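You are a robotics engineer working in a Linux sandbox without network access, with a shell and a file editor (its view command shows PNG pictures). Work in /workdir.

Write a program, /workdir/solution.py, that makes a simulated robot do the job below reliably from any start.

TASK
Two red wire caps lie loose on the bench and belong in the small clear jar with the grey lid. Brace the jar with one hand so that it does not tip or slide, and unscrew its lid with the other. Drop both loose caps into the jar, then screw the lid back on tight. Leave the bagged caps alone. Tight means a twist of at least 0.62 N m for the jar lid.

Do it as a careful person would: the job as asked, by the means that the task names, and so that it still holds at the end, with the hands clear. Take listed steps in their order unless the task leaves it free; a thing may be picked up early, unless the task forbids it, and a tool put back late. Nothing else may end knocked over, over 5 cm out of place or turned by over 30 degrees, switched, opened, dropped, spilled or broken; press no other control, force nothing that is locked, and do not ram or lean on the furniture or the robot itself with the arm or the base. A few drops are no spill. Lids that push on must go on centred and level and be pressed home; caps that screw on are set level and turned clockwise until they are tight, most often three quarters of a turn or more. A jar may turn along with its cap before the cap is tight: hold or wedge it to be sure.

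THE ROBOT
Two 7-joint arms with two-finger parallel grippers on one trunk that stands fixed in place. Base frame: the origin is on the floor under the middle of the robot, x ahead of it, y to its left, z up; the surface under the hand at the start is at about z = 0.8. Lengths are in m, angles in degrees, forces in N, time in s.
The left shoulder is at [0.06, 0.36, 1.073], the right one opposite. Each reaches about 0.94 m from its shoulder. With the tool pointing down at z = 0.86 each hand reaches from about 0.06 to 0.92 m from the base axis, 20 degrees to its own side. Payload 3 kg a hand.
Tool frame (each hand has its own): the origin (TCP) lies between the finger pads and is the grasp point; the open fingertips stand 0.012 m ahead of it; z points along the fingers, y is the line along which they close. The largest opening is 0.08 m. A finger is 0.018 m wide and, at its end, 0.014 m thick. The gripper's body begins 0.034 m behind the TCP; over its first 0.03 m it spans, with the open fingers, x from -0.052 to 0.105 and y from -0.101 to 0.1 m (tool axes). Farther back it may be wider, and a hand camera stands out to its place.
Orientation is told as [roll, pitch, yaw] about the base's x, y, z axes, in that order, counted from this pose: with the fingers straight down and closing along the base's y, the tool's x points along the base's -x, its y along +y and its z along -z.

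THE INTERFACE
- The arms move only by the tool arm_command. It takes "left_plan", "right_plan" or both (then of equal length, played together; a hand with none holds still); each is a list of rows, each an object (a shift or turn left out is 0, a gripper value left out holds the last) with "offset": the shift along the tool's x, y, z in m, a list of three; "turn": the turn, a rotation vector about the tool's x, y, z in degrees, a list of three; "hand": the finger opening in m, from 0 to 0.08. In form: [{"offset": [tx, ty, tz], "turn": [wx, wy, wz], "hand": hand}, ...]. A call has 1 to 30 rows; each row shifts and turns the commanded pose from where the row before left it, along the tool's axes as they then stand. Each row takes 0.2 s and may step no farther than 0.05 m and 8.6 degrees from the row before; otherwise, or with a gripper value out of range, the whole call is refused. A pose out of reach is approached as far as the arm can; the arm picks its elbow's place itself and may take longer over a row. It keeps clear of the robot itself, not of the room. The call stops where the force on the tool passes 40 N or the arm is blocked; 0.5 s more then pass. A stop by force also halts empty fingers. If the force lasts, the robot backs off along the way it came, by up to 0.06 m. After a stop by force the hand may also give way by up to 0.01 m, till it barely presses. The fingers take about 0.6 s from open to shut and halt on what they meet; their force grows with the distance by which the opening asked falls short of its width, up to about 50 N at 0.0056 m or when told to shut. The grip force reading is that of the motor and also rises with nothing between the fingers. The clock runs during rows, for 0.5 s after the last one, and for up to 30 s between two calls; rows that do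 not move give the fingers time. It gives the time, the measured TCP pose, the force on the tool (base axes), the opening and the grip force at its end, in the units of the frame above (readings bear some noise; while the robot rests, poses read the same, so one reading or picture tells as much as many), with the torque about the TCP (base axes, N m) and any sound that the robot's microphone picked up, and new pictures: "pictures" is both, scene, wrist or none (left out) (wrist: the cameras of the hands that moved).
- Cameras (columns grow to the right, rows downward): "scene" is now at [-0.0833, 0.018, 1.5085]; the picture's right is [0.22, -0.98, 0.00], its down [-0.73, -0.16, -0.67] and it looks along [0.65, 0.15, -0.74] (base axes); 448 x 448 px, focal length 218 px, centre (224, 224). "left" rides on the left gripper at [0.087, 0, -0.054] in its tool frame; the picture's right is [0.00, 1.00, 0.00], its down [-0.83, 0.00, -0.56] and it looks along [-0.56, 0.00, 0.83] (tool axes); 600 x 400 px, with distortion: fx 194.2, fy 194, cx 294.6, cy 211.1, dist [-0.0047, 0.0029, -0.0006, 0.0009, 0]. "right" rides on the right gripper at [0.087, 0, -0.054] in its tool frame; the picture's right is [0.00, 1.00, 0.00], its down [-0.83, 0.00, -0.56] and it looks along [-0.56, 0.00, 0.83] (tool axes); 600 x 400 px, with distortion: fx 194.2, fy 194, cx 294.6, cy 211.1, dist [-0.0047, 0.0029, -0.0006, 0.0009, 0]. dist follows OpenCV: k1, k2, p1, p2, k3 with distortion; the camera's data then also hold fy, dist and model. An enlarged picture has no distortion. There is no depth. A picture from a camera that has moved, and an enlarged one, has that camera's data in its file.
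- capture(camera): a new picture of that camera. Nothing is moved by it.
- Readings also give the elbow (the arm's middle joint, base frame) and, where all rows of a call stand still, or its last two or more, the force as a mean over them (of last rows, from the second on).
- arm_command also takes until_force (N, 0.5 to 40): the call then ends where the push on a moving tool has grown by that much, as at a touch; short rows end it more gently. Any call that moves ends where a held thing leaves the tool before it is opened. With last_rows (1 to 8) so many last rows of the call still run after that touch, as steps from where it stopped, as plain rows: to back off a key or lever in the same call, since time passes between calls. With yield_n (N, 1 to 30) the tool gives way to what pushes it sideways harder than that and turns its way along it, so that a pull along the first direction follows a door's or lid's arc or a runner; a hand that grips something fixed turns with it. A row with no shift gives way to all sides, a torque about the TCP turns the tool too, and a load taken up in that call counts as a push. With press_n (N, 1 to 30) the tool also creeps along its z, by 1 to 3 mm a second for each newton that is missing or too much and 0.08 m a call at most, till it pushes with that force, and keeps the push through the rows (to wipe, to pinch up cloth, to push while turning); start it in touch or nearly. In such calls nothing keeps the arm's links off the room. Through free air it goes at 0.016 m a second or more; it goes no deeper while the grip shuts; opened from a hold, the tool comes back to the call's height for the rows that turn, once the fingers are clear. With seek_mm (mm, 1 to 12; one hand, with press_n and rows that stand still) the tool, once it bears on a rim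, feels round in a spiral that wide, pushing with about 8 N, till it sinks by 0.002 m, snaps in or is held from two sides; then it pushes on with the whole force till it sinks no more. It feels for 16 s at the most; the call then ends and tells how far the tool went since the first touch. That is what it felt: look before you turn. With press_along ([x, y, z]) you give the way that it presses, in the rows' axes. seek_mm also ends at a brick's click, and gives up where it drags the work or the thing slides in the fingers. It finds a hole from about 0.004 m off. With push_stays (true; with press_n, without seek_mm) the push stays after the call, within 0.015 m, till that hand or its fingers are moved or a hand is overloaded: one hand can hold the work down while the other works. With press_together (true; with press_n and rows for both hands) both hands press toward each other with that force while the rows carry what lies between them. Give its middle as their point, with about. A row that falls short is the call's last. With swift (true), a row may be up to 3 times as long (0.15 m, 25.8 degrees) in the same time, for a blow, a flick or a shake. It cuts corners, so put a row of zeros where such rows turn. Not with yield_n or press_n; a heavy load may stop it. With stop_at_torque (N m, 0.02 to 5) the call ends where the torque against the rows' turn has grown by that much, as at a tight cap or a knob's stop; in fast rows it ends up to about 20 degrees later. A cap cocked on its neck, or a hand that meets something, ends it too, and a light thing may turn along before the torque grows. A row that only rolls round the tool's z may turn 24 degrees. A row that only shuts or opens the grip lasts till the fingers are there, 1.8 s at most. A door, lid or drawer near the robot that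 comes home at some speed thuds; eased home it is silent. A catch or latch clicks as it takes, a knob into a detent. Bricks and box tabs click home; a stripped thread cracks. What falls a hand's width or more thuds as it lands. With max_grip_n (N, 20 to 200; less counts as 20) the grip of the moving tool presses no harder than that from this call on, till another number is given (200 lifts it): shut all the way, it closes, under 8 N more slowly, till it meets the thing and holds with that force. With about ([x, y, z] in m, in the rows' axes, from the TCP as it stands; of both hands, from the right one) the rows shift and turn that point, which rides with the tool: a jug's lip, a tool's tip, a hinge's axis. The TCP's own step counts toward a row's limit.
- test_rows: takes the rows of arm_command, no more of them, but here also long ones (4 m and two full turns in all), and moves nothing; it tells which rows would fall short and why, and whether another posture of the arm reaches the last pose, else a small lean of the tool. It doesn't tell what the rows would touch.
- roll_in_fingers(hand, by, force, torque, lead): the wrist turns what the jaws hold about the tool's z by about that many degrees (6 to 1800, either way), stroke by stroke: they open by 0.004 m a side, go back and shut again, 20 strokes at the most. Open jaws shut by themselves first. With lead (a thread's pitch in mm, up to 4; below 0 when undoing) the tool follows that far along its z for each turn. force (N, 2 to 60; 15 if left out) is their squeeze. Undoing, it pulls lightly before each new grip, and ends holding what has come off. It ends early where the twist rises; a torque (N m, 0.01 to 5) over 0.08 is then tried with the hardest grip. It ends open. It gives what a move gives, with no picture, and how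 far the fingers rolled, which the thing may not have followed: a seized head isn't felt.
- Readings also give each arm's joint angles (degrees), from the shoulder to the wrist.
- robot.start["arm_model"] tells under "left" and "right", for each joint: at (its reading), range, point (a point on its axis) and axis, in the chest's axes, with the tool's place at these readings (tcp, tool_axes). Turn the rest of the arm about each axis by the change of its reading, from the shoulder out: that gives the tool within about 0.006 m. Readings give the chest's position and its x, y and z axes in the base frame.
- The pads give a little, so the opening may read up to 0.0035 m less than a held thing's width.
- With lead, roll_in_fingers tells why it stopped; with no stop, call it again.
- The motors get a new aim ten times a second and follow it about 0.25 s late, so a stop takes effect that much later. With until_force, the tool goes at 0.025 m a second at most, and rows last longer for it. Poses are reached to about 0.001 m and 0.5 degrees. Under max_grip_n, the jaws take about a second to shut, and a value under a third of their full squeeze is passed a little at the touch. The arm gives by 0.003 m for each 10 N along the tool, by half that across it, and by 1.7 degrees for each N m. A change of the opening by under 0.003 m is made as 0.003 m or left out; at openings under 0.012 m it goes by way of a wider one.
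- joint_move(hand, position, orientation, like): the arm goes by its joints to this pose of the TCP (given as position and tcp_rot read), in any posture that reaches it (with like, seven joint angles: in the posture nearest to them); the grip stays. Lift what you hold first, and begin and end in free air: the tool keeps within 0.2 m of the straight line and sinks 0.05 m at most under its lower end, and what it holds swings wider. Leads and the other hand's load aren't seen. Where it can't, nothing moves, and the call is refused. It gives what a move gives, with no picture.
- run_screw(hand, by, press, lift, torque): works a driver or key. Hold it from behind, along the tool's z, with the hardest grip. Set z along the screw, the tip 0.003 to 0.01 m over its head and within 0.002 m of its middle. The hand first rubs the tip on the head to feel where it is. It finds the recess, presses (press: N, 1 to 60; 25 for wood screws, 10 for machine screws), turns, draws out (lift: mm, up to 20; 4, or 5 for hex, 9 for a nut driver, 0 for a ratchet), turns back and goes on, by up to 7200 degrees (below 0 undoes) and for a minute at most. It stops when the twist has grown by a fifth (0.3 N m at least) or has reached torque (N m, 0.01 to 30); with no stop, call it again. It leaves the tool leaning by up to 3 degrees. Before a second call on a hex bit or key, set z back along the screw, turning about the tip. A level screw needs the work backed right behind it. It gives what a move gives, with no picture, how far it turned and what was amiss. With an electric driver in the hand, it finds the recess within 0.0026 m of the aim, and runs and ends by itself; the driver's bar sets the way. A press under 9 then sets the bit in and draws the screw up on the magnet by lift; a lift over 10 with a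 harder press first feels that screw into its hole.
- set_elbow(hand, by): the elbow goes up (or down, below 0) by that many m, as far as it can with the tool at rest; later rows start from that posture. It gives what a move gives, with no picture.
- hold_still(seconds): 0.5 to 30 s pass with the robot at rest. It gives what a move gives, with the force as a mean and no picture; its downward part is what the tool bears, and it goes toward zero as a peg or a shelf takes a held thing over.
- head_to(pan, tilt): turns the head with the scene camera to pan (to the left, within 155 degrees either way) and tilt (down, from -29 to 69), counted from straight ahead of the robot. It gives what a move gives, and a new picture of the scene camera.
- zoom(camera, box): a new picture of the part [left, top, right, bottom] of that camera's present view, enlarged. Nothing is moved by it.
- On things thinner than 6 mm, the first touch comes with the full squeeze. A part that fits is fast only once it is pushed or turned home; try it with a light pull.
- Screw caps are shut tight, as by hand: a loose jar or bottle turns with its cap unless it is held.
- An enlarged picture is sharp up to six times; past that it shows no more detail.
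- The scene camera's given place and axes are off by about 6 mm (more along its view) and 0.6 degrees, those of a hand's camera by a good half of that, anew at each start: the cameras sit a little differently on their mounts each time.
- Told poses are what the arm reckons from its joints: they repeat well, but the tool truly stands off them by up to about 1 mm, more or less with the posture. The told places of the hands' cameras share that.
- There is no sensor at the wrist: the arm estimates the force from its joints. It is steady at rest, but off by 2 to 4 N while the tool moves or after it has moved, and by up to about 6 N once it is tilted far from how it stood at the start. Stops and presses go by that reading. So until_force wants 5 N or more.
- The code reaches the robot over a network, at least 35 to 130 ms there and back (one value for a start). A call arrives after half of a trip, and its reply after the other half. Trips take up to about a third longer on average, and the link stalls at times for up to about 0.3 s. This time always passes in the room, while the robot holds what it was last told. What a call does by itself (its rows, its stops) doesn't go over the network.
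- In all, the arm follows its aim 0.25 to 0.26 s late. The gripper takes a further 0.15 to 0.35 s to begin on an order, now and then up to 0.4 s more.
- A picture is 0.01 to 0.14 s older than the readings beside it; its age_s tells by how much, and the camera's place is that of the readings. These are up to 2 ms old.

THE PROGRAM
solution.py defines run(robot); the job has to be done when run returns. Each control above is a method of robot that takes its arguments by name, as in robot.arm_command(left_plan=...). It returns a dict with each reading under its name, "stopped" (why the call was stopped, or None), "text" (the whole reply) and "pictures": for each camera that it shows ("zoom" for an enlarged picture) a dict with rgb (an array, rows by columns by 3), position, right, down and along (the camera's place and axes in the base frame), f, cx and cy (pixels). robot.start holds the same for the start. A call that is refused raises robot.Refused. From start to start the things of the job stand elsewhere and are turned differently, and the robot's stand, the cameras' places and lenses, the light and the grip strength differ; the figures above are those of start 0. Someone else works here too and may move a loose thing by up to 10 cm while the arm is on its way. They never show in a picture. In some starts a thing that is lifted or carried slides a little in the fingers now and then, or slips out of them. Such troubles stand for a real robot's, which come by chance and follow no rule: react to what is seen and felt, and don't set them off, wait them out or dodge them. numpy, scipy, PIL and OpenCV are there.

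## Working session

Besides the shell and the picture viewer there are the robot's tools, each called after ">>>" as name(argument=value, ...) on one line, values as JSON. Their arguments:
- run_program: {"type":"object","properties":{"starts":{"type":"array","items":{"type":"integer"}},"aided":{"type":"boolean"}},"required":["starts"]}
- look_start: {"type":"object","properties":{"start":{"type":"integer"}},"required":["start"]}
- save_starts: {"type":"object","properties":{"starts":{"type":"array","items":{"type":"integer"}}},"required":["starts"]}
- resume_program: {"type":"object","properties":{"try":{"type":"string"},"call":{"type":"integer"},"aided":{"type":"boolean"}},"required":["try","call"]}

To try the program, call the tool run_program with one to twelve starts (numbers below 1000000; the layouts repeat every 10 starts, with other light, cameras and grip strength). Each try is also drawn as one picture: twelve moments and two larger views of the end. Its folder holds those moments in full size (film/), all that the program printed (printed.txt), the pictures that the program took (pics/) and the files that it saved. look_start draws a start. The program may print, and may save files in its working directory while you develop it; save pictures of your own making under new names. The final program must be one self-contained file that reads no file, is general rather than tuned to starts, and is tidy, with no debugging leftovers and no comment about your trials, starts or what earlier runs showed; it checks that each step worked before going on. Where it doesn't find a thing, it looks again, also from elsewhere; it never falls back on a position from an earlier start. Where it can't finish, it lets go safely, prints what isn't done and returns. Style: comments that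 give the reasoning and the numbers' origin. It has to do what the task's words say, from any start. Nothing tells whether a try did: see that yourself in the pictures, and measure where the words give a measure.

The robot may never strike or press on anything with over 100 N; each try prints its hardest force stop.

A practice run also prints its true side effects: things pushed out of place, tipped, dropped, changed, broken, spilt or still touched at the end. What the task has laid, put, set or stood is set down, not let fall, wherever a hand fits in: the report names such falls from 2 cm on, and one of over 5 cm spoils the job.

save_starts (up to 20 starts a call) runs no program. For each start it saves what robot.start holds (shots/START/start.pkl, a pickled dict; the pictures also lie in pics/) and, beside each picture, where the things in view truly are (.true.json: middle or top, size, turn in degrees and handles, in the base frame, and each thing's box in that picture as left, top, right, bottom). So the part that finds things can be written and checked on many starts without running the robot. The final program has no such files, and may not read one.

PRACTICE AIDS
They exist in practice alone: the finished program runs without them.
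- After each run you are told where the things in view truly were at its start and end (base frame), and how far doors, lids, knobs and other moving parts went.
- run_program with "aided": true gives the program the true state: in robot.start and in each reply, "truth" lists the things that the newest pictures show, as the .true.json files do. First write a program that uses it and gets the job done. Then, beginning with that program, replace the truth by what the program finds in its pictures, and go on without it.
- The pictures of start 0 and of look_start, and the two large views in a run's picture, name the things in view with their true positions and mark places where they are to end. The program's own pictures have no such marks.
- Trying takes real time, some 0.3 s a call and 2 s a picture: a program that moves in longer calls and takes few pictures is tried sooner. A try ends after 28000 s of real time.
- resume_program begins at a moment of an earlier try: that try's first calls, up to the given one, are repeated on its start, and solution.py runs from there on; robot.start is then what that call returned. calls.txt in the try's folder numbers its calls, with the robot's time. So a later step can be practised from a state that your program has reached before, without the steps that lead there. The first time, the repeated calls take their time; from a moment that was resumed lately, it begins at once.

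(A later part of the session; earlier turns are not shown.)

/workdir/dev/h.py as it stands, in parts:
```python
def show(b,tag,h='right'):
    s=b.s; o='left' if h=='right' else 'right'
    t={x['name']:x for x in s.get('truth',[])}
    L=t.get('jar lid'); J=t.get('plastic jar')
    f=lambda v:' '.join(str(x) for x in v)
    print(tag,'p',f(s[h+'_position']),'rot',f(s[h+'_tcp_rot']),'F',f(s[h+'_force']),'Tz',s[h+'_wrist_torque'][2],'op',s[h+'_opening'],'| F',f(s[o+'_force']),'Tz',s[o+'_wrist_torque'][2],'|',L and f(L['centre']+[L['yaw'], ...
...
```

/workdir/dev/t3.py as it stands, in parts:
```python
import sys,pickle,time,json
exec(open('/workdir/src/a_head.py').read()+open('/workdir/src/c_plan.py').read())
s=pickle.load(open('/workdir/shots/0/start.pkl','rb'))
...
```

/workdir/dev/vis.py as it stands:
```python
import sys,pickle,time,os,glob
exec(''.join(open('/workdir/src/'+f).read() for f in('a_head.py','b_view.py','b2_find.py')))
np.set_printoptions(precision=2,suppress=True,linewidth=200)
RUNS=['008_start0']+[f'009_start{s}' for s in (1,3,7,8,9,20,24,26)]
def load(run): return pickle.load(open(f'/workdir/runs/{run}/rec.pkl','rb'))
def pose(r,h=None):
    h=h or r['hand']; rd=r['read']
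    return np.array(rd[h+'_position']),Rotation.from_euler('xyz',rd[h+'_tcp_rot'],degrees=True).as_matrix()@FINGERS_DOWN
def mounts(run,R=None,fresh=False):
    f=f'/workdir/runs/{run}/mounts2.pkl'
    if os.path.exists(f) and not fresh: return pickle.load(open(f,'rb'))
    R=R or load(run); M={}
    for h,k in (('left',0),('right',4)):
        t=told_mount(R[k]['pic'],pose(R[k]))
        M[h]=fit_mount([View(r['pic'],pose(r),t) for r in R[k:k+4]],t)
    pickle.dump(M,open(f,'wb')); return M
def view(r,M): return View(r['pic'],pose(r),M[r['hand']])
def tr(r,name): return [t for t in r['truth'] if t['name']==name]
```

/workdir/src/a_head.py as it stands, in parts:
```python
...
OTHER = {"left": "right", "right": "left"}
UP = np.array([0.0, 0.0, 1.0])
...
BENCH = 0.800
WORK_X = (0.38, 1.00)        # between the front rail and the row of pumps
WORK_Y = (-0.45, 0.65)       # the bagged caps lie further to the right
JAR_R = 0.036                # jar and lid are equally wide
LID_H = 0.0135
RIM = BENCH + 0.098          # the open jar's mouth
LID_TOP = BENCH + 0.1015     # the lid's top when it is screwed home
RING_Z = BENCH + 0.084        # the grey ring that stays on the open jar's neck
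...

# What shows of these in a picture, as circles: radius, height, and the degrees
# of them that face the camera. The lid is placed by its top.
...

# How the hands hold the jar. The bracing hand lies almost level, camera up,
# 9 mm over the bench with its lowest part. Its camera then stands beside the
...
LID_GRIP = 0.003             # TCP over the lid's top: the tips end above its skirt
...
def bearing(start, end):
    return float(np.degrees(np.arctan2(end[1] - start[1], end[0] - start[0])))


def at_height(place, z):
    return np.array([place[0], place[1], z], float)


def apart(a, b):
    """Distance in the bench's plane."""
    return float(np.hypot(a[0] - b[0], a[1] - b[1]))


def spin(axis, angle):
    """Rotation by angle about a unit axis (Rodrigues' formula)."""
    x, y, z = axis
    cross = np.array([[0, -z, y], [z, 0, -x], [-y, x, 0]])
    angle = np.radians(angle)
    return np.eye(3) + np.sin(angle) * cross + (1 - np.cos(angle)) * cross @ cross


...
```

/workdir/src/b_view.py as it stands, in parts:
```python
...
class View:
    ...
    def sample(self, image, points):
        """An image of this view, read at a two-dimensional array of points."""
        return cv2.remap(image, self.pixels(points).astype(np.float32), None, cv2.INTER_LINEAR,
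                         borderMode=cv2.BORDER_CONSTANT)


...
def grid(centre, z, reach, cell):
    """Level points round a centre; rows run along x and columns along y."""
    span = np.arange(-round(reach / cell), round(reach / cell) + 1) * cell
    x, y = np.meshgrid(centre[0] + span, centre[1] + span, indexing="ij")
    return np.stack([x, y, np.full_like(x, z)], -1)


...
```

View /workdir/dev/o.png

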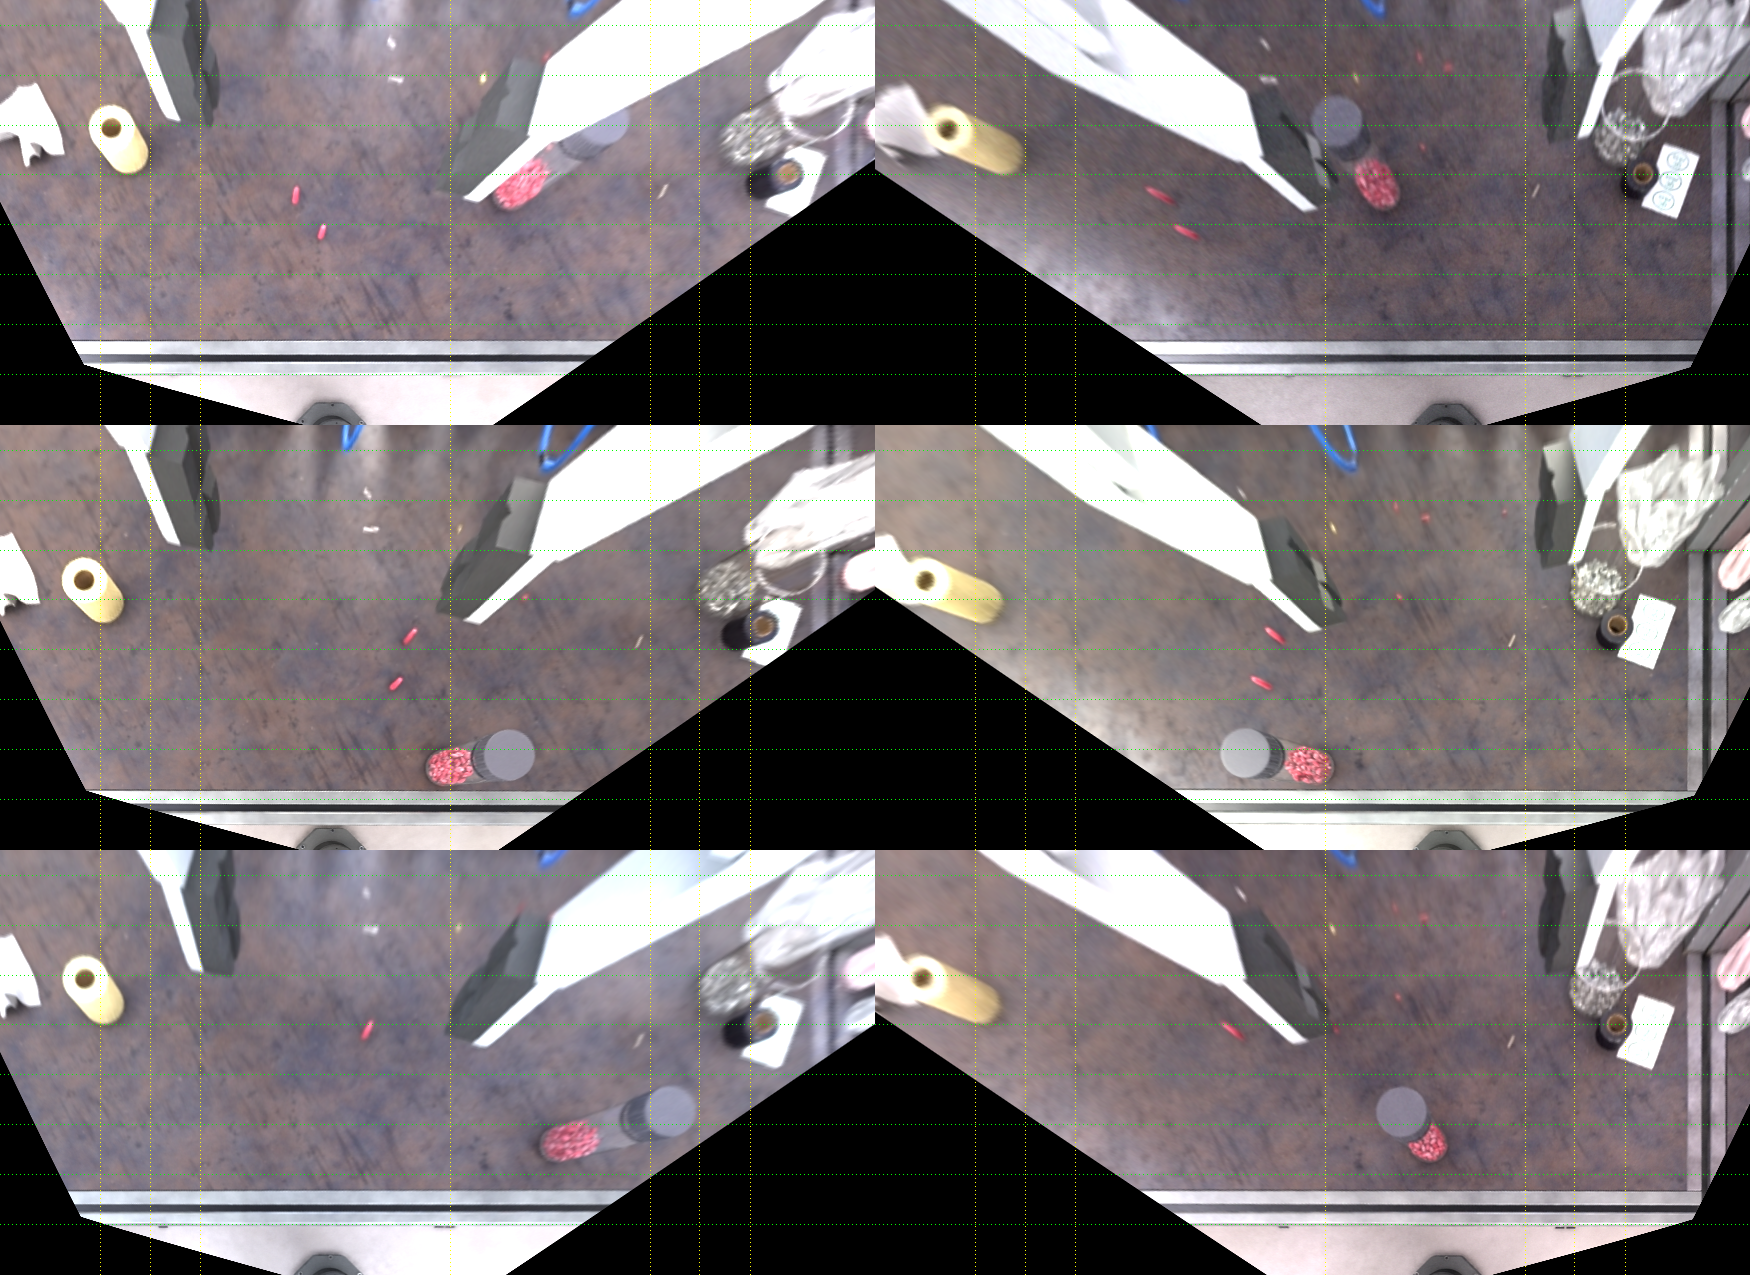

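```bash
cd /workdir && cat > src/b2_find.py <<'E'


def outline(view, shape, middle, tilt=(0.0, 0.0)):
    """The pixels of a shape's circles and their normals, for one place or an array of places.

    `tilt` is the x and y of a rotation vector.
    """
    angles = np.radians(np.arange(0, 360, 5))
    circles = np.array([np.column_stack([radius * np.cos(angles), radius * np.sin(angles), height + 0 * angles])
                        for radius, height in shape]) @ Rotation.from_rotvec([*tilt, 0]).as_matrix().T
    pixels = view.pixels(np.asarray(middle)[..., None, None, :] + circles)
    along = np.roll(pixels, 1, axis=-2) - np.roll(pixels, -1, axis=-2)
    normals = along[..., ::-1] * (1, -1) / (np.linalg.norm(along, axis=-1, keepdims=True) + 1e-9)
    flat = pixels.shape[:-3] + (-1, 2)
    return pixels.reshape(flat), normals.reshape(flat)


class Edges:
    """The colour edges in a view, for fitting circles to them."""

    def __init__(self, view, blur=1.0):
        self.view = view
        dy, dx = np.gradient(cv2.GaussianBlur(np.log(view.rgb + 20), (0, 0), blur), axis=(0, 1))
        self.products = np.dstack([(a * b).sum(axis=2) for a, b in ((dx, dx), (dx, dy), (dy, dy))])
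        self.floor = 4 * np.median(self.products[..., 0] + self.products[..., 2])    # grain and noise

    def slopes(self, pixels, normals):
        """The squared slopes of the colours across an outline and along it."""
        rows = pixels.reshape(-1, pixels.shape[-2], 2).astype(np.float32)
        xx, xy, yy = cv2.remap(self.products, rows, None, cv2.INTER_LINEAR).reshape(-1, 3).T.reshape(3, *pixels.shape[:-1])
        across = xx * normals[..., 0] ** 2 + 2 * xy * normals[..., 0] * normals[..., 1] + yy * normals[..., 1] ** 2
        return across, xx + yy - across

    def score(self, shape, middle, tilt=(0.0, 0.0)):
        """1 for a clean edge all round, 0 for none."""
        across, along = self.slopes(*outline(self.view, shape, middle, tilt))
        return ((across - along) / (across + along + self.floor)).mean(axis=-1)

    def search(self, shape, places, tilt=(0.0, 0.0)):
        """The best score among some places, and that place."""
        places = places.reshape(-1, 3)
        scores = np.concatenate([self.score(shape, part, tilt) for part in np.array_split(places, len(places) // 2000 + 1)])
        return scores.max(), places[scores.argmax()]

    def refine(self, shape, middle, tilt=(0.0, 0.0), free=2):
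        """Draw an outline onto the sharpest edges near it; `free` counts from x, y, z and the two tilts."""
        state, steps = np.r_[middle, tilt], np.arange(-2.5, 2.6, 0.25)

        def misfit(values):
            moved = np.r_[values, state[free:]]
            return ((outline(self.view, shape, moved[:3], moved[3:])[0] - edges) * normals).sum(axis=1)

        for _ in range(free + 1):
            pixels, normals = outline(self.view, shape, state[:3], state[3:])
            strength = self.slopes(pixels + steps[:, None, None] * normals, normals)[0]
            weight = np.maximum(strength - 0.6 * strength.max(axis=0), 0) + 1e-12
            edges = pixels + (steps @ weight / weight.sum(axis=0))[:, None] * normals
            state[:free] = least_squares(misfit, state[:free], x_scale=[1e-3, 1e-3, 1e-3, 0.03, 0.03][:free],
                                         loss="cauchy", f_scale=0.4).x
        return Fit(float(self.score(shape, state[:3], state[3:])), state[:3], state[3:])


# A true outline scores 0.6 to 0.95, even between the fingers; chance stays under 0.42.
Fit = namedtuple("Fit", "score middle tilt")
SURE = 0.5


def find_level(views, shape, guess, reach):
    """The middle of a level shape at the guess's height and within reach of it, or None."""
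    fits = []
    for view in views:
        edges = Edges(view)
        places = grid(guess, guess[2], reach, 1.5 * np.linalg.norm(guess - view.position) / view.lens[0, 0])
        fits.append(edges.refine(shape, edges.search(shape, places[in_work(places)])[1]))
    best = max(fits, key=lambda fit: fit.score)
    return best.middle if best.score > SURE else None


def find_lid_close(view, guess, pivot):
    """The Fit of a lid near the camera that may be off its place and tipped about a pivot, or None."""
    sharp, soft = Edges(view), Edges(view, 2.0)
    fits = []
    for reach, cell, tips in ((0.003, 0.001, (0,)), (0.012, 0.0015, range(-15, 16, 3)), (0.036, 0.002, (0,))):
        places = np.array([grid(guess, guess[2] + lift, reach, cell) for lift in np.arange(-0.006, 0.0121, cell)])
        for tip in tips:
            tilt = np.radians(tip) * pivot[:2]
            rough = soft.refine(LID, soft.search(LID, places, tilt)[1], tilt, free=5)
            fits.append(sharp.refine(LID, rough.middle, rough.tilt, free=5))
        best = max(fits, key=lambda fit: fit.score)
        if best.score > SURE + 0.1:
            break
    return best if best.score > SURE else None


def in_work(places):
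    x, y = places[..., 0], places[..., 1]
    return (WORK_X[0] < x) & (x < WORK_X[1]) & (WORK_Y[0] < y) & (y < WORK_Y[1])


def red_patches(view, z):
    """The red things on the bench, taken to be at height z: their pixels and the area that they show."""
    smooth = np.log(cv2.GaussianBlur(view.rgb, (0, 0), 0.7) + 8)
    red = smooth[..., 0] - smooth[..., 1]
    red -= np.median(red)       # takes out the camera's cast; caps then read 0.6 to 1, the bench under 0.3
    count, labels = cv2.connectedComponents((red > 0.38).astype(np.uint8))
    for label in range(1, count):
        pixels = np.argwhere(labels == label)[:, ::-1]
        place = view.points(pixels.mean(axis=0), z)[0]
        if in_work(place) and red[labels == label].max() > 0.5:
            depth = (place - view.position) @ view.axes[:, 2]
            yield pixels, len(pixels) * depth ** 3 / view.lens[0, 0] ** 2 / np.linalg.norm(place - view.position)


def find_jar(views):
    """The jar's place to about 5 mm, or None. The heap of caps in it shows 25 to 33 square cm."""
    z = BENCH + 0.017
    heaps = [(area, view.points(pixels.mean(axis=0), z)[0]) for view in views for pixels, area in red_patches(view, z)]
    area, place = max(heaps, key=lambda heap: heap[0], default=(0, None))
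    return at_height(place, 0) if area > 0.0018 else None


Cap = namedtuple("Cap", "place axis")    # axis: a lying cap's heading; None if it stands, or seems to


def find_caps(views, jar):
    """The loose caps, each as the nearest camera sees it.

    A cap shows 1.3 to 3 square cm and the red snips of sleeve under 0.8.
    """
    found, z = [], BENCH + 0.009
    for view in views:
        for pixels, area in red_patches(view, z):
            sight = [view.points(pixels.mean(axis=0), height)[0] for height in np.linspace(BENCH, RIM, 8)]
            if not 1.0e-4 < area < 6e-4 or min(apart(point, jar) for point in sight) < JAR_R:
                continue
            # Laid onto the bench, a standing cap's picture points away from the camera.
            points = view.points(pixels, z)[:, :2]
            place = at_height(points.mean(axis=0), 0)
            sizes, ways = np.linalg.eigh(np.cov(points.T))
            axis = bearing((0, 0), ways[:, 1])
            lying = sizes[1] > 2 * sizes[0] and askew(axis, bearing(view.position, place)) > 20
            found.append((np.linalg.norm(view.position - at_height(place, z)), Cap(place, axis if lying else None)))
    caps = []
    for _, cap in sorted(found, key=lambda item: item[0]):
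        if all(apart(cap.place, other.place) > 0.015 for other in caps):
            caps.append(cap)
    return caps


def bare(views, spot):
    """Whether some view shows nothing but bench within 5 cm of a spot."""
    points = grid(spot, BENCH, 0.05, 0.0025)
    for view in views:
        colours = np.log(view.sample(view.rgb, points) + 10)
        # The grain stays within a factor of about 1.4, glare included; rails and things do not.
        if np.mean(np.abs(colours - np.median(colours, axis=(0, 1))).max(axis=2) > 0.4) < 0.01 and colours.min() > 2.5:
            return True
    return False
E
python - <<'E'
s=open('/workdir/src/a_head.py').read()
i=s.index('# What shows of these'); j=s.index('# How the hands hold')
s=s[:i]+'''# What shows of these in a picture, as circles: each a radius and a height.
LID = ((0.0357, 0.0),)       # the edge of its top
RING = ((0.0329, 0.0006), (0.0354, -0.0015))

'''+s[j:]
s=s.replace('''def spin(''','''def askew(one, other):
    """The angle between two lines with these headings, 0 to 90."""
    return abs((one - other + 90) % 180 - 90)


def spin(''',1)
s=s.replace("WORK_X = (0.38, 1.00)        # between the front rail and the row of pumps","WORK_X = (0.32, 1.02)        # from the front rail to the row of pumps").replace("WORK_Y = (-0.45, 0.65) ","WORK_Y = (-0.48, 0.68) ")
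open('/workdir/src/a_head.py','w').write(s)
E
cat > dev/v15.py <<'E'
exec(open('/workdir/dev/vis.py').read())
for run in RUNS:
    R=load(run); M=mounts(run,R); je=[]
    for i,r in enumerate(R):
        if r['tag'] in('hover','seated','closed'):
            v=view(r,M); t=tr(r,'jar lid')[0]; c=np.array(t['centre'])+[0,0,LID_H/2]; t0=time.process_time()
            P,Q=pose(r,OTHER[r['hand']])
            g=P-LID_GRIP*UP if r['tag']!='closed' else at_height(tr(r,'plastic jar')[0]['centre'],LID_TOP)
            f=find_lid_close(v,g,Q[:,1])
            print(run,r['tag'],f and (round(f.score,2),(f.middle-c)*1000,np.degrees(f.tilt),(f.middle-g)*1000),t['tilt'],round(time.process_time()-t0,1))
        if r['tag']=='survey' and r['hand']=='left':
            V=[view(x,M) for x in R[i:i+2]]; T=R[i]['truth']+R[i+1]['truth']
            j=find_jar(V); jt=[t for t in T if t['name']=='plastic jar'][0]['centre']
            caps=find_caps(V,j); ct={tuple(t['centre']):t['tilt'] for t in T if t['name']=='wire cap' and apart(t['centre'],jt)>.04}
            on=find_level(V,LID,at_height(j,LID_TOP),0.015)
            lt=[t for t in T if t['name']=='jar lid']
            off=find_level(V,LID,at_height(j,BENCH+LID_H),0.3) if r['open'] else None
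            je.append((round(apart(j,jt)*1000,1),len(ct),[(round(min(apart(c.place,x) for x in ct)*1000,1),c.axis and round(c.axis)) if ct else c for c in caps],'open' if r['open'] else 'shut',on is not None,off is not None and lt and round(apart(off,lt[0]['centre'])*1000,1)))
        if r['tag']=='cap':
            caps=find_caps([view(r,M)],j); ct={tuple(t['centre']):t['tilt'] for t in r['truth'] if t['name']=='wire cap' and apart(t['centre'],j)>.04}
            je.append(('close',len(ct),[(round(min(apart(c.place,x) for x in ct)*1000,1),c.axis and round(c.axis)) for c in caps]))
    print(je)
E
python dev/v15.py 2>&1 | sed 's/np.float64//g; s/array//g'
```

```text
008_start0 hover (0.69, ([ 0.01, -0.76, -0.51]), ([-0.53,  0.01]), ([-0.39, -0.46, -0.16])) 0 0.2
008_start0 seated (0.71, ([-0.04, -1.41, -1.25]), ([-0.74, -0.45]), ([-0.64, -0.21, -0.7 ])) 0 0.2
008_start0 closed None 21 3.0
[(3.7, 2, [(0.6, None), (1.1, None)], 'shut', True, False), (4.9, 2, [(0.3, None), (1.2, None)], 'open', False, 1.0), ('close', 2, [(0.6, None)]), ('close', 2, [(1.3, None)]), (3.8, 1, [(2.2, None)], 'open', False, 1.5), ('close', 1, [(0.8, None)]), ('close', 1, [(1.1, None)]), (3.3, 0, [], 'open', False, 0.9), (3.5, 0, [], 'shut', True, False)]
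009_start1 hover (0.6, ([-0.65, -0.31, -0.25]), ([-0.78, -0.22]), ([-0.25, -0.11, -0.7 ])) 0 0.2
009_start1 seated (0.55, ([ 0.05,  0.12, -0.93]), ([-0.99,  0.53]), ([-0.25, -0.18, -0.98])) 0 2.7
009_start1 closed (0.77, ([-0.03,  0.27, -0.49]), ([-0.23, -0.04]), ([-0.03,  0.27, -0.24])) 0 0.1
[(1.2, 2, [(2.2, None), (1.1, None)], 'shut', True, False), (1.9, 2, [(1.4, None), (1.7, None)], 'open', False, 1.1), ('close', 2, [(0.3, None), (0.4, None)]), ('close', 2, [(1.0, None)]), (1.8, 2, [(1.3, None), (0.9, None)], 'open', False, 1.0), ('close', 2, [(0.7, None), (0.4, None)]), ('close', 2, [(0.6, None), (0.3, None)]), (2.3, 1, [(0.3, None)], 'open', False, 1.1), ('close', 1, [(0.6, None)]), ('close', 1, [(0.2, None)]), (2.1, 0, [], 'open', False, 1.3), (2.3, 0, [], 'open', False, 1.4), (1.3, 0, [], 'shut', True, False)]
009_start3 hover (0.6, ([ 0.16,  0.47, -0.46]), ([0.59, 0.01]), ([-0.94,  1.17, -1.01])) 0 2.3
009_start3 seated (0.64, ([ 0.26,  0.4 , -0.61]), ([ 0.12, -0.07]), ([-1.04,  1.2 , -1.06])) 0 0.1
009_start3 closed (0.81, ([-0.01,  0.67, -0.43]), ([0.09, 0.22]), ([-0.01,  0.67, -0.18])) 0 0.1
[(2.5, 2, [(0.4, None), (0.6, None)], 'shut', True, False), (2.3, 2, [(0.4, None), (0.9, None)], 'open', False, 0.7), ('close', 2, [(0.8, None), (1.5, None)]), ('close', 2, [(1.1, None), (2.4, None)]), (3.0, 1, [(1.1, None)], 'open', False, 0.3), ('close', 1, [(1.0, None)]), ('close', 1, [(2.9, None)]), (1.5, 0, [], 'open', False, 1.3), (1.4, 0, [], 'open', False, 0.7), (2.3, 0, [], 'shut', True, False)]
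009_start7 hover (0.54, ([0.66, 0.38, 0.09]), ([0.5 , 0.14]), ([0.06, 0.88, 0.24])) 0 3.1
009_start7 seated (0.5, ([ 0.62, -0.29, -0.44]), ([-2.32, -0.13]), ([-0.08,  0.21,  0.21])) 0 3.0
009_start7 closed (0.81, ([ 0.35,  0.17, -0.13]), ([0.05, 0.16]), ([0.35, 0.17, 0.12])) 0 0.1
[(2.4, 2, [(0.2, None), (0.4, None)], 'shut', True, False), (1.0, 2, [(0.5, None), (1.0, None)], 'open', False, 1.0), ('close', 2, [(0.2, None), (1.3, None)]), ('close', 2, [(0.5, None), (2.3, None)]), (0.9, 1, [(1.1, None)], 'open', False, 1.3), ('close', 1, [(0.8, None)]), ('close', 1, [(1.0, None)]), (1.9, 0, [], 'open', False, 1.8), (2.4, 0, [], 'open', False, 1.8), (0.4, 0, [], 'shut', True, False)]
009_start8 hover (0.6, ([0.14, 0.17, 0.37]), ([ 0.32, -0.33]), ([-0.66, -0.33, -0.68])) 0 0.2
009_start8 seated (0.57, ([ 0.14,  0.24, -0.26]), ([ 0.43, -0.3 ]), ([-0.46,  0.14, -0.61])) 1 2.5
009_start8 closed (0.75, ([ 0.25,  0.34, -0.35]), ([0.79, 0.11]), ([ 0.25,  0.34, -0.1 ])) 0 0.1
[(3.9, 2, [(0.9, None), (0.7, None)], 'shut', False, False), (2.8, 2, [(1.4, None), (1.0, None)], 'open', False, 1.6), ('close', 2, [(0.9, None), (2.6, None)]), ('close', 2, [(0.9, None)]), (3.3, 1, [(1.1, None)], 'open', False, 0.4), ('close', 1, [(1.3, None)]), ('close', 1, [(1.3, None)]), (1.6, 0, [], 'open', False, 0.8), (1.8, 0, [], 'open', False, 0.5), (1.9, 0, [], 'shut', False, False)]
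009_start9 hover (0.61, ([-0.31,  0.63, -0.39]), ([ 0.56, -0.44]), ([0.59, 0.13, 0.16])) 0 0.1
009_start9 seated (0.67, ([-0.25,  0.69, -0.06]), ([ 0.53, -0.25]), ([0.75, 0.29, 0.09])) 0 0.1
009_start9 closed (0.64, ([ 0.04, -0.43,  0.  ]), ([0.87, 0.26]), ([ 0.04, -0.43,  0.25])) 0 0.2
[(0.7, 2, [(1.8, None), (2.4, None)], 'shut', True, False), (1.4, 2, [(1.4, None), (1.0, None)], 'open', False, []), ('close', 2, [(0.5, None), (1.9, None)]), ('close', 2, [(1.1, None), (2.7, None)]), (1.6, 1, [(1.4, None)], 'open', False, []), ('close', 1, [(0.6, None)]), ('close', 1, [(1.1, None)]), (0.8, 0, [], 'open', False, []), (0.8, 0, [], 'open', False, []), (1.7, 0, [], 'shut', True, False)]
009_start20 hover (0.55, ([-0.32, -0.91, -0.69]), ([-0.31,  0.18]), ([-0.72, -0.31, -1.34])) 0 2.4
009_start20 seated (0.6, ([-0.77, -0.15, -0.55]), ([-0.11, -0.09]), ([-0.27, -0.25, -0.4 ])) 0 2.1
009_start20 closed (0.79, ([-0.32, -0.04, -0.29]), ([-0.18,  0.17]), ([-0.32, -0.04, -0.04])) 0 0.2
[(1.7, 2, [(2.0, None), (2.9, None)], 'shut', True, False), (1.3, 2, [(2.3, None), (2.9, None)], 'open', False, 2.6), ('close', 2, [(0.7, None)]), ('close', 2, [(0.3, None)]), (0.6, 1, [(1.9, None)], 'open', False, 2.5), ('close', 1, [(0.9, None)]), ('close', 1, [(0.4, None)]), (1.2, 1, [(12.5, None)], 'open', True, 2.4), ('close', 1, [(3.1, 149)]), ('close', 1, [(4.4, 149)]), (1.1, 0, [], 'open', False, 2.6), (1.1, 0, [], 'open', False, 2.5), (1.0, 0, [], 'shut', True, False)]
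009_start24 hover (0.73, ([-1.04, -0.02, -0.93]), ([-0.68,  0.11]), ([ 0.46, -1.62, -0.68])) 0 0.2
009_start24 seated (0.64, ([-0.32, -0.55, -0.86]), ([-0.08, -0.34]), ([ 0.08, -1.05, -0.61])) 1 0.2
009_start24 closed (0.78, ([ 0.02, -0.08, -0.54]), ([0.2 , 0.06]), ([ 0.02, -0.08, -0.29])) 1 0.2
[(1.3, 2, [(0.5, None), (1.4, None)], 'shut', True, False), (1.7, 2, [(0.9, None), (0.9, None)], 'open', False, 0.9), ('close', 2, [(0.3, None), (0.1, None)]), ('close', 2, [(0.5, None), (0.4, None)]), (1.7, 2, [(1.2, None), (1.9, None)], 'open', False, 0.9), ('close', 2, [(0.6, None), (1.1, None)]), ('close', 2, [(1.3, None)]), (1.2, 1, [(1.8, None)], 'open', False, 0.9), ('close', 1, [(0.3, None)]), ('close', 1, [(1.0, None)]), (1.5, 0, [], 'open', False, 0.6), (1.0, 0, [], 'open', False, 0.3), (1.2, 0, [], 'shut', True, False)]
009_start26 hover (0.61, ([ 0.66,  0.9 , -0.17]), ([ 0.03, -0.04]), ([-0.74,  0.9 ,  0.18])) 0 0.2
009_start26 seated (0.66, ([ 0.95,  0.94, -0.41]), ([-0.17,  0.17]), ([-0.75,  0.94,  0.04])) 0 0.1
009_start26 closed (0.68, ([ 1.08,  0.14, -0.24]), ([0.91, 0.04]), ([1.08, 0.14, 0.01])) 0 0.1
[(1.2, 2, [(0.7, None)], 'shut', True, False), (1.9, 2, [(1.0, None)], 'open', False, 0.3), ('close', 2, [(1.5, None), (2.3, None)]), ('close', 2, [(1.3, None), (3.8, None)]), (2.2, 1, [(1.4, None)], 'open', False, 0.4), ('close', 1, [(1.3, None)]), ('close', 1, [(1.4, None)]), (2.5, 0, [], 'open', False, 0.5), (3.2, 0, [], 'open', False, 1.0), (1.7, 0, [], 'shut', True, False)]
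```

```bash
cd /workdir && cat > dev/v16.py <<'E'
exec(open('/workdir/dev/vis.py').read())
from collections import defaultdict
S=defaultdict(list)
for run in RUNS[1:]:
    R=load(run); M=mounts(run,R); nb=0
    for i,r in enumerate(R):
        tag=r['tag']
        if tag not in('hover','seated','closed','brace','braced','mouth','lid'): continue
        if tag=='brace': tag+=str(nb%3); nb+=1
        v=view(r,M); e=Edges(v); t=tr(r,'jar lid'); m=e.products[...,0]+e.products[...,2]
        if tag in('hover','seated','closed','lid') or not r['open']: sh=LID; c=np.array(t[0]['centre'])+[0,0,.007]
        else: sh=RING; c=at_height(tr(r,'plastic jar')[0]['centre'],RING_Z)
        f=e.refine(sh,e.search(sh,grid(c,c[2],.002,.0005))[1],free=5 if tag in('hover','seated','closed') else 2)
        G=grid(c,c[2],.04,.002).reshape(-1,3); G=G[np.hypot(*(G-c)[:,:2].T)>.008]
        row=[]
        for fl in (4*np.median(m),8*np.percentile(m,20),4*np.percentile(m,20),2*np.percentile(m,20)):
            e.floor=fl; row+=[e.score(sh,f.middle,f.tilt),e.search(sh,G)[0],e.search(sh,G+np.cross(UP,(c-v.position)/np.linalg.norm(c-v.position))*.1)[0]]
        S[len(sh),tag].append(row)
for k,a in S.items():
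    a=np.array(a); print(k,' | '.join(f"{a[:,j].min():.2f} {a[:,j+1].max():.2f} {a[:,j+2].max():.2f}" for j in range(0,12,3)))
E
python dev/v16.py
```

```text
(1, 'brace0') 0.81 0.47 0.34 | 0.86 0.53 0.37 | 0.89 0.59 0.38 | 0.90 0.65 0.40
(1, 'brace1') 0.84 0.33 0.27 | 0.86 0.42 0.34 | 0.87 0.48 0.38 | 0.87 0.53 0.41
(1, 'brace2') 0.62 0.43 0.41 | 0.68 0.52 0.45 | 0.71 0.58 0.47 | 0.73 0.63 0.49
(1, 'braced') 0.53 0.30 0.43 | 0.57 0.34 0.48 | 0.59 0.37 0.51 | 0.60 0.39 0.52
(2, 'braced') 0.77 0.37 0.31 | 0.82 0.41 0.35 | 0.83 0.42 0.39 | 0.84 0.45 0.42
(2, 'mouth') 0.71 0.38 0.79 | 0.74 0.44 0.82 | 0.78 0.47 0.84 | 0.80 0.49 0.85
(2, 'brace0') 0.28 0.51 0.21 | 0.34 0.58 0.29 | 0.36 0.61 0.34 | 0.38 0.63 0.37
(2, 'brace1') 0.68 0.42 0.32 | 0.73 0.48 0.38 | 0.75 0.51 0.41 | 0.77 0.53 0.43
(2, 'brace2') 0.68 0.45 0.33 | 0.71 0.48 0.38 | 0.72 0.51 0.41 | 0.73 0.53 0.43
(1, 'lid') 0.89 0.49 0.30 | 0.93 0.54 0.35 | 0.95 0.58 0.40 | 0.96 0.61 0.43
(1, 'hover') 0.52 0.35 0.33 | 0.57 0.38 0.39 | 0.58 0.40 0.42 | 0.59 0.43 0.44
(1, 'seated') 0.48 0.32 0.32 | 0.56 0.37 0.34 | 0.60 0.40 0.37 | 0.63 0.42 0.39
(1, 'closed') 0.74 0.29 0.37 | 0.76 0.34 0.40 | 0.78 0.38 0.42 | 0.79 0.41 0.45
```

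```bash
cd /workdir && sed -i 's/self.floor = 4 \* np.median(self.products\[..., 0\] + self.products\[..., 2\])    # grain and noise/self.floor = 8 * np.percentile(self.products[..., 0] + self.products[..., 2], 20)    # above the noise/' src/b2_find.py && cat > dev/v17.py <<'E'
exec(open('/workdir/dev/vis.py').read())
SURE=0.4
for run in RUNS[1:]:
    R=load(run); M=mounts(run,R); o=[]
    for i,r in enumerate(R):
        if r['tag']=='braced' and r['open']:
            v=view(r,M); c=at_height(tr(r,'plastic jar')[0]['centre'],LID_TOP+.003)
            f=find_lid_close(v,c,np.array([1.,0,0])); o.append(f and (round(f.score,2),(f.middle-c)*1000,np.degrees(f.tilt)))
    print(run,o)
E
python dev/v17.py
```

```text
009_start1 [(0.52, array([-0.55,  1.58, -9.91]), array([-5.67, -1.49])), (0.55, array([ -0.78,  -0.82, -10.25]), array([-3.55, -1.92]))]
009_start3 [(0.52, array([-3.61,  0.67, -8.29]), array([ 0.85, -4.09])), (0.54, array([-1.87,  1.63, -8.94]), array([ 0.9 , -1.26]))]
009_start7 [(0.49, array([  9.62, -11.88,  -5.58]), array([-12.17,   3.57])), (0.48, array([ -8.72, -11.57,  -3.29]), array([-13.54,   0.49]))]
009_start8 [(0.43, array([-11.93, -11.84,  -6.08]), array([-11.72,  -6.55])), (0.54, array([ -9.3 , -12.17,  -7.11]), array([-10.06,  -4.55]))]
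009_start9 [(0.46, array([-3.02,  0.64, -4.64]), array([-1.11,  1.63])), (0.46, array([ -9.09, -12.13,  -7.78]), array([-7.73, -3.67]))]
009_start20 [(0.47, array([ 2.25, -2.25, -8.08]), array([1.08, 0.7 ])), (0.49, array([ -0.62,   1.03, -12.62]), array([-12.93,  -4.02]))]
009_start24 [(0.55, array([-8.74,  9.59, -5.9 ]), array([14.12, -2.93])), (0.48, array([-7.73, 12.11, -5.15]), array([12.13, -2.3 ]))]
009_start26 [(0.56, array([-12.67,  -8.92,  -6.12]), array([-12.05,  -5.09])), (0.6, array([-11.28,  -9.86,  -5.28]), array([-12.94,  -3.59]))]
```

```bash
cd /workdir && cat > dev/v17.py <<'E'
exec(open('/workdir/dev/vis.py').read())
SURE=0.3
from collections import defaultdict
S=defaultdict(list)
def plain(v,mid,tilt):
    px=outline(v,[(r,0) for r in (.008,.014,.02,.025,.029)],mid,tilt)[0]
    e=Edges(v); a,b=e.slopes(px,px*0); g=(a+b)/e.floor
    c=np.log(cv2.remap(cv2.GaussianBlur(v.rgb,(0,0),1),px[None].astype(np.float32),None,cv2.INTER_LINEAR)[0]+20); ch=c[:,0]-c[:,2]
    return np.percentile(g,75),np.percentile(g,90),np.mean(g>1),np.mean(g>3),np.subtract(*np.percentile(ch,[90,10]))
for run in RUNS[1:]:
    R=load(run); M=mounts(run,R); o=[]
    for i,r in enumerate(R):
        v=view(r,M)
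        if r['tag']=='braced' and r['open']:
            c=at_height(tr(r,'plastic jar')[0]['centre'],LID_TOP+.003)
            f=find_lid_close(v,c,np.array([1.,0,0])); S['false'].append(plain(v,f.middle,f.tilt))
        elif r['tag'] in('hover','seated','closed','lid','braced') or r['tag']=='brace' and not r['open']:
            S[r['tag']].append(plain(v,np.array(tr(r,'jar lid')[0]['centre'])+[0,0,.007],(0,0)))
for k,a in S.items(): print(k,np.min(a,0),np.max(a,0))
E
python dev/v17.py
```

```text
brace [0.1  0.17 0.   0.   0.01] [0.8  1.05 0.12 0.02 0.04]
braced [0.14 0.22 0.   0.   0.01] [0.48 0.73 0.05 0.01 0.05]
false [ 3.85 31.05  0.41  0.28  0.1 ] [ 32.34 176.51   0.6    0.44   0.45]
lid [0.11 0.17 0.   0.   0.01] [0.4  0.61 0.03 0.01 0.04]
hover [0.46 0.89 0.09 0.01 0.03] [1.05 1.64 0.27 0.08 0.07]
seated [0.53 0.96 0.1  0.   0.02] [1.08 2.   0.29 0.04 0.07]
closed [0.15 0.26 0.   0.   0.01] [0.46 0.77 0.06 0.   0.04]
```

```bash
cd /workdir && for s in 7 20 3; do grep -A40 '^hover' runs/009_start$s/log.txt | cut -c1-110 | tail -n 32 | awk '{printf "%s | ", $0} END {print ""}' | sed 's/  */ /g'; done; grep -h again runs/009_*/log.txt | cut -c1-420; grep -h Hold runs/009_*/log.txt
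```

```text
hover [0.759, 0.103, 0.911] 0 [0.76, 0.103, 0.849] | seated stopped in row 9 (left hand): the force on the tool changed by as much as was asked; the commanded pose | seated [0.76, 0.103, 0.898] 0 [0.76, 0.103, 0.849] | stroke 68 [0. 0.25] None [-0.0001 0.0001 -0.0009] | stroke 136 [ 0.06 -0.02] None [ 0. 0.0004 -0.0004] | stroke 204 [0.16 0. ] None [ 0.0001 0.0003 -0.002 ] | stroke 220 [ 0. -0.02] None [ 0.0001 -0.0001 -0.0011] | 226 [-0.13 -0.09] 0.0704 | 232 [ 0.08 -0.06] 0.0702 | 238 [0.04 0.01] 0.0704 | 244 [0. 0.09] 0.0704 | 250 [0.25 0.29] 0.0704 | 256 [0.51 0.57] 0.0704 | 259 [0.59 0.67] 0.0702 | 262 [0.65 0.81] 0.0704 | 265 [0.87 0.9 ] 0.0702 | 268 [1.13 0.99] 0.0704 | survey 244.6 [('jar', [0.76, 0.103, 0.849], -157.0, 0), ('cap', [0.768, 0.117, 0.838], -84.0, 87), ('cap', [0. | 
hover [0.662, -0.165, 0.911] 0 [0.662, -0.165, 0.849] | seated stopped in row 10 (right hand): the force on the tool changed by as much as was asked; the commanded po | seated [0.663, -0.165, 0.898] 0 [0.663, -0.165, 0.849] | stroke 68 [0.11 0.3 ] None [0.0005 0. 0.0002] | stroke 136 [0.27 0.25] None [ 0.0009 -0.0002 -0.0008] | stroke 204 [-0.12 0.12] None [ 0.0009 0.0001 -0.0022] | stroke 220 [ 0.01 -0.01] None [ 0.0007 -0.0004 -0.0019] | 226 [-0.03 0.01] 0.069 | 232 [0.08 0.07] 0.069 | 238 [-0.06 0.18] 0.069 | 244 [0.08 0.19] 0.069 | 250 [0.41 0.34] 0.069 | 256 [0.73 0.63] 0.069 | 259 [0.83 0.75] 0.069 | 262 [0.78 0.85] 0.069 | 265 [1.11 0.97] 0.069 | survey 281.5 [('jar', [0.662, -0.165, 0.849], 87.0, 0), ('cap', [0.668, -0.15, 0.832], 157.0, 88), ('cap', [0. | 
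 238 [0.14 0.01] 0.0698 | 244 [0.13 0.04] 0.0698 | 250 [0.23 0.03] 0.0698 | 256 [0.25 0.03] 0.0698 | 262 [0.23 0.06] 0.0698 | 268 [0.11 0.11] 0.0698 | 272 [0.13 0.09] 0.0698 | 278 [0.11 0.06] 0.0698 | 284 [0.06 0.04] 0.0698 | 290 [0.03 0.06] 0.0698 | 296 [0.19 0.06] 0.0698 | 302 [0.2 0.01] 0.0698 | 308 [0.23 0.03] 0.0698 | 314 [ 0.16 -0.04] 0.0698 | 320 [0.14 0.15] 0.0698 | 326 [0.24 0.19] 0.0698 | 332 [0.26 0.18] 0.0698 | 338 [0.26 0.19] 0.0698 | 344 [ 0.09 -0.03] 0.0698 | 350 [ 0.1 -0.11] 0.0698 | 356 [ 0.17 -0.11] 0.0698 | 362 [ 0.21 -0.05] 0.0698 | 368 [ 0.1 -0.09] 0.0698 | 374 [ 0.21 -0.06] 0.0698 | 380 [ 0.25 -0.01] 0.0698 | 386 [0.56 0.27] 0.0698 | 389 [0.66 0.46] 0.0698 | 392 [0.74 0.58] 0.0698 | 395 [0.83 0.68] 0.0698 | 398 [1.05 0.83] 0.0698 | 401 [1.2 0.94] 0.0698 | survey 280.4 [('jar', [0.53, -0.042, 0.849], -159.0, 0), ('cap', [0.512, -0.045, 0.832], -71.0, 92), ('cap', [ | 
again: the cap is not where it was 117.9 {'left': (array([0.6793, 0.2589, 0.8659]), 0.0398), 'right': (array([ 0.4797, -0.3297,  1.1004]), 0.0801)}
again: the left hand did not get where it should: stopped in row 23 (left hand): the held thing left the tool; the commanded pose is now the measured one 165.3 {'left': (array([0.6167, 0.0792, 0.9184]), 0.005), 'right': (array([ 0.4796, -0.3301,  1.0999]), 0.08)}
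again: the cap is not where it was 111.2 {'left': (array([0.6263, 0.1164, 0.8658]), 0.0398), 'right': (array([ 0.48  , -0.3302,  1.0998]), 0.0801)}
Hold(brace='left', yaw=-79.15737470807139, near=38.0, far=30.0)
Hold(brace='left', yaw=-79.15737470807139, near=38.0, far=30.0)
Hold(brace='left', yaw=-75.88031524646183, near=38.0, far=30.0)
Hold(brace='left', yaw=-76.0968929926427, near=38.0, far=30.0)
Hold(brace='left', yaw=-95.26869405622715, near=38.0, far=30.0)
Hold(brace='left', yaw=-95.06022344223166, near=38.0, far=30.0)
Hold(brace='right', yaw=81.72658502161372, near=38.0, far=30.0)
Hold(brace='right', yaw=81.72658502161372, near=38.0, far=30.0)
Hold(brace='right', yaw=89.07423327286364, near=38.0, far=30.0)
Hold(brace='right', yaw=89.07423327286364, near=38.0, far=30.0)
Hold(brace='right', yaw=88.49317558790787, near=38.0, far=30.0)
Hold(brace='right', yaw=88.49317558790787, near=38.0, far=30.0)
Hold(brace='right', yaw=85.45389069844238, near=38.0, far=30.0)
Hold(brace='right', yaw=85.47752268065157, near=38.0, far=30.0)
Hold(brace='right', yaw=86.50454029751644, near=38.0, far=30.0)
Hold(brace='right', yaw=86.50454029751644, near=38.0, far=30.0)
```

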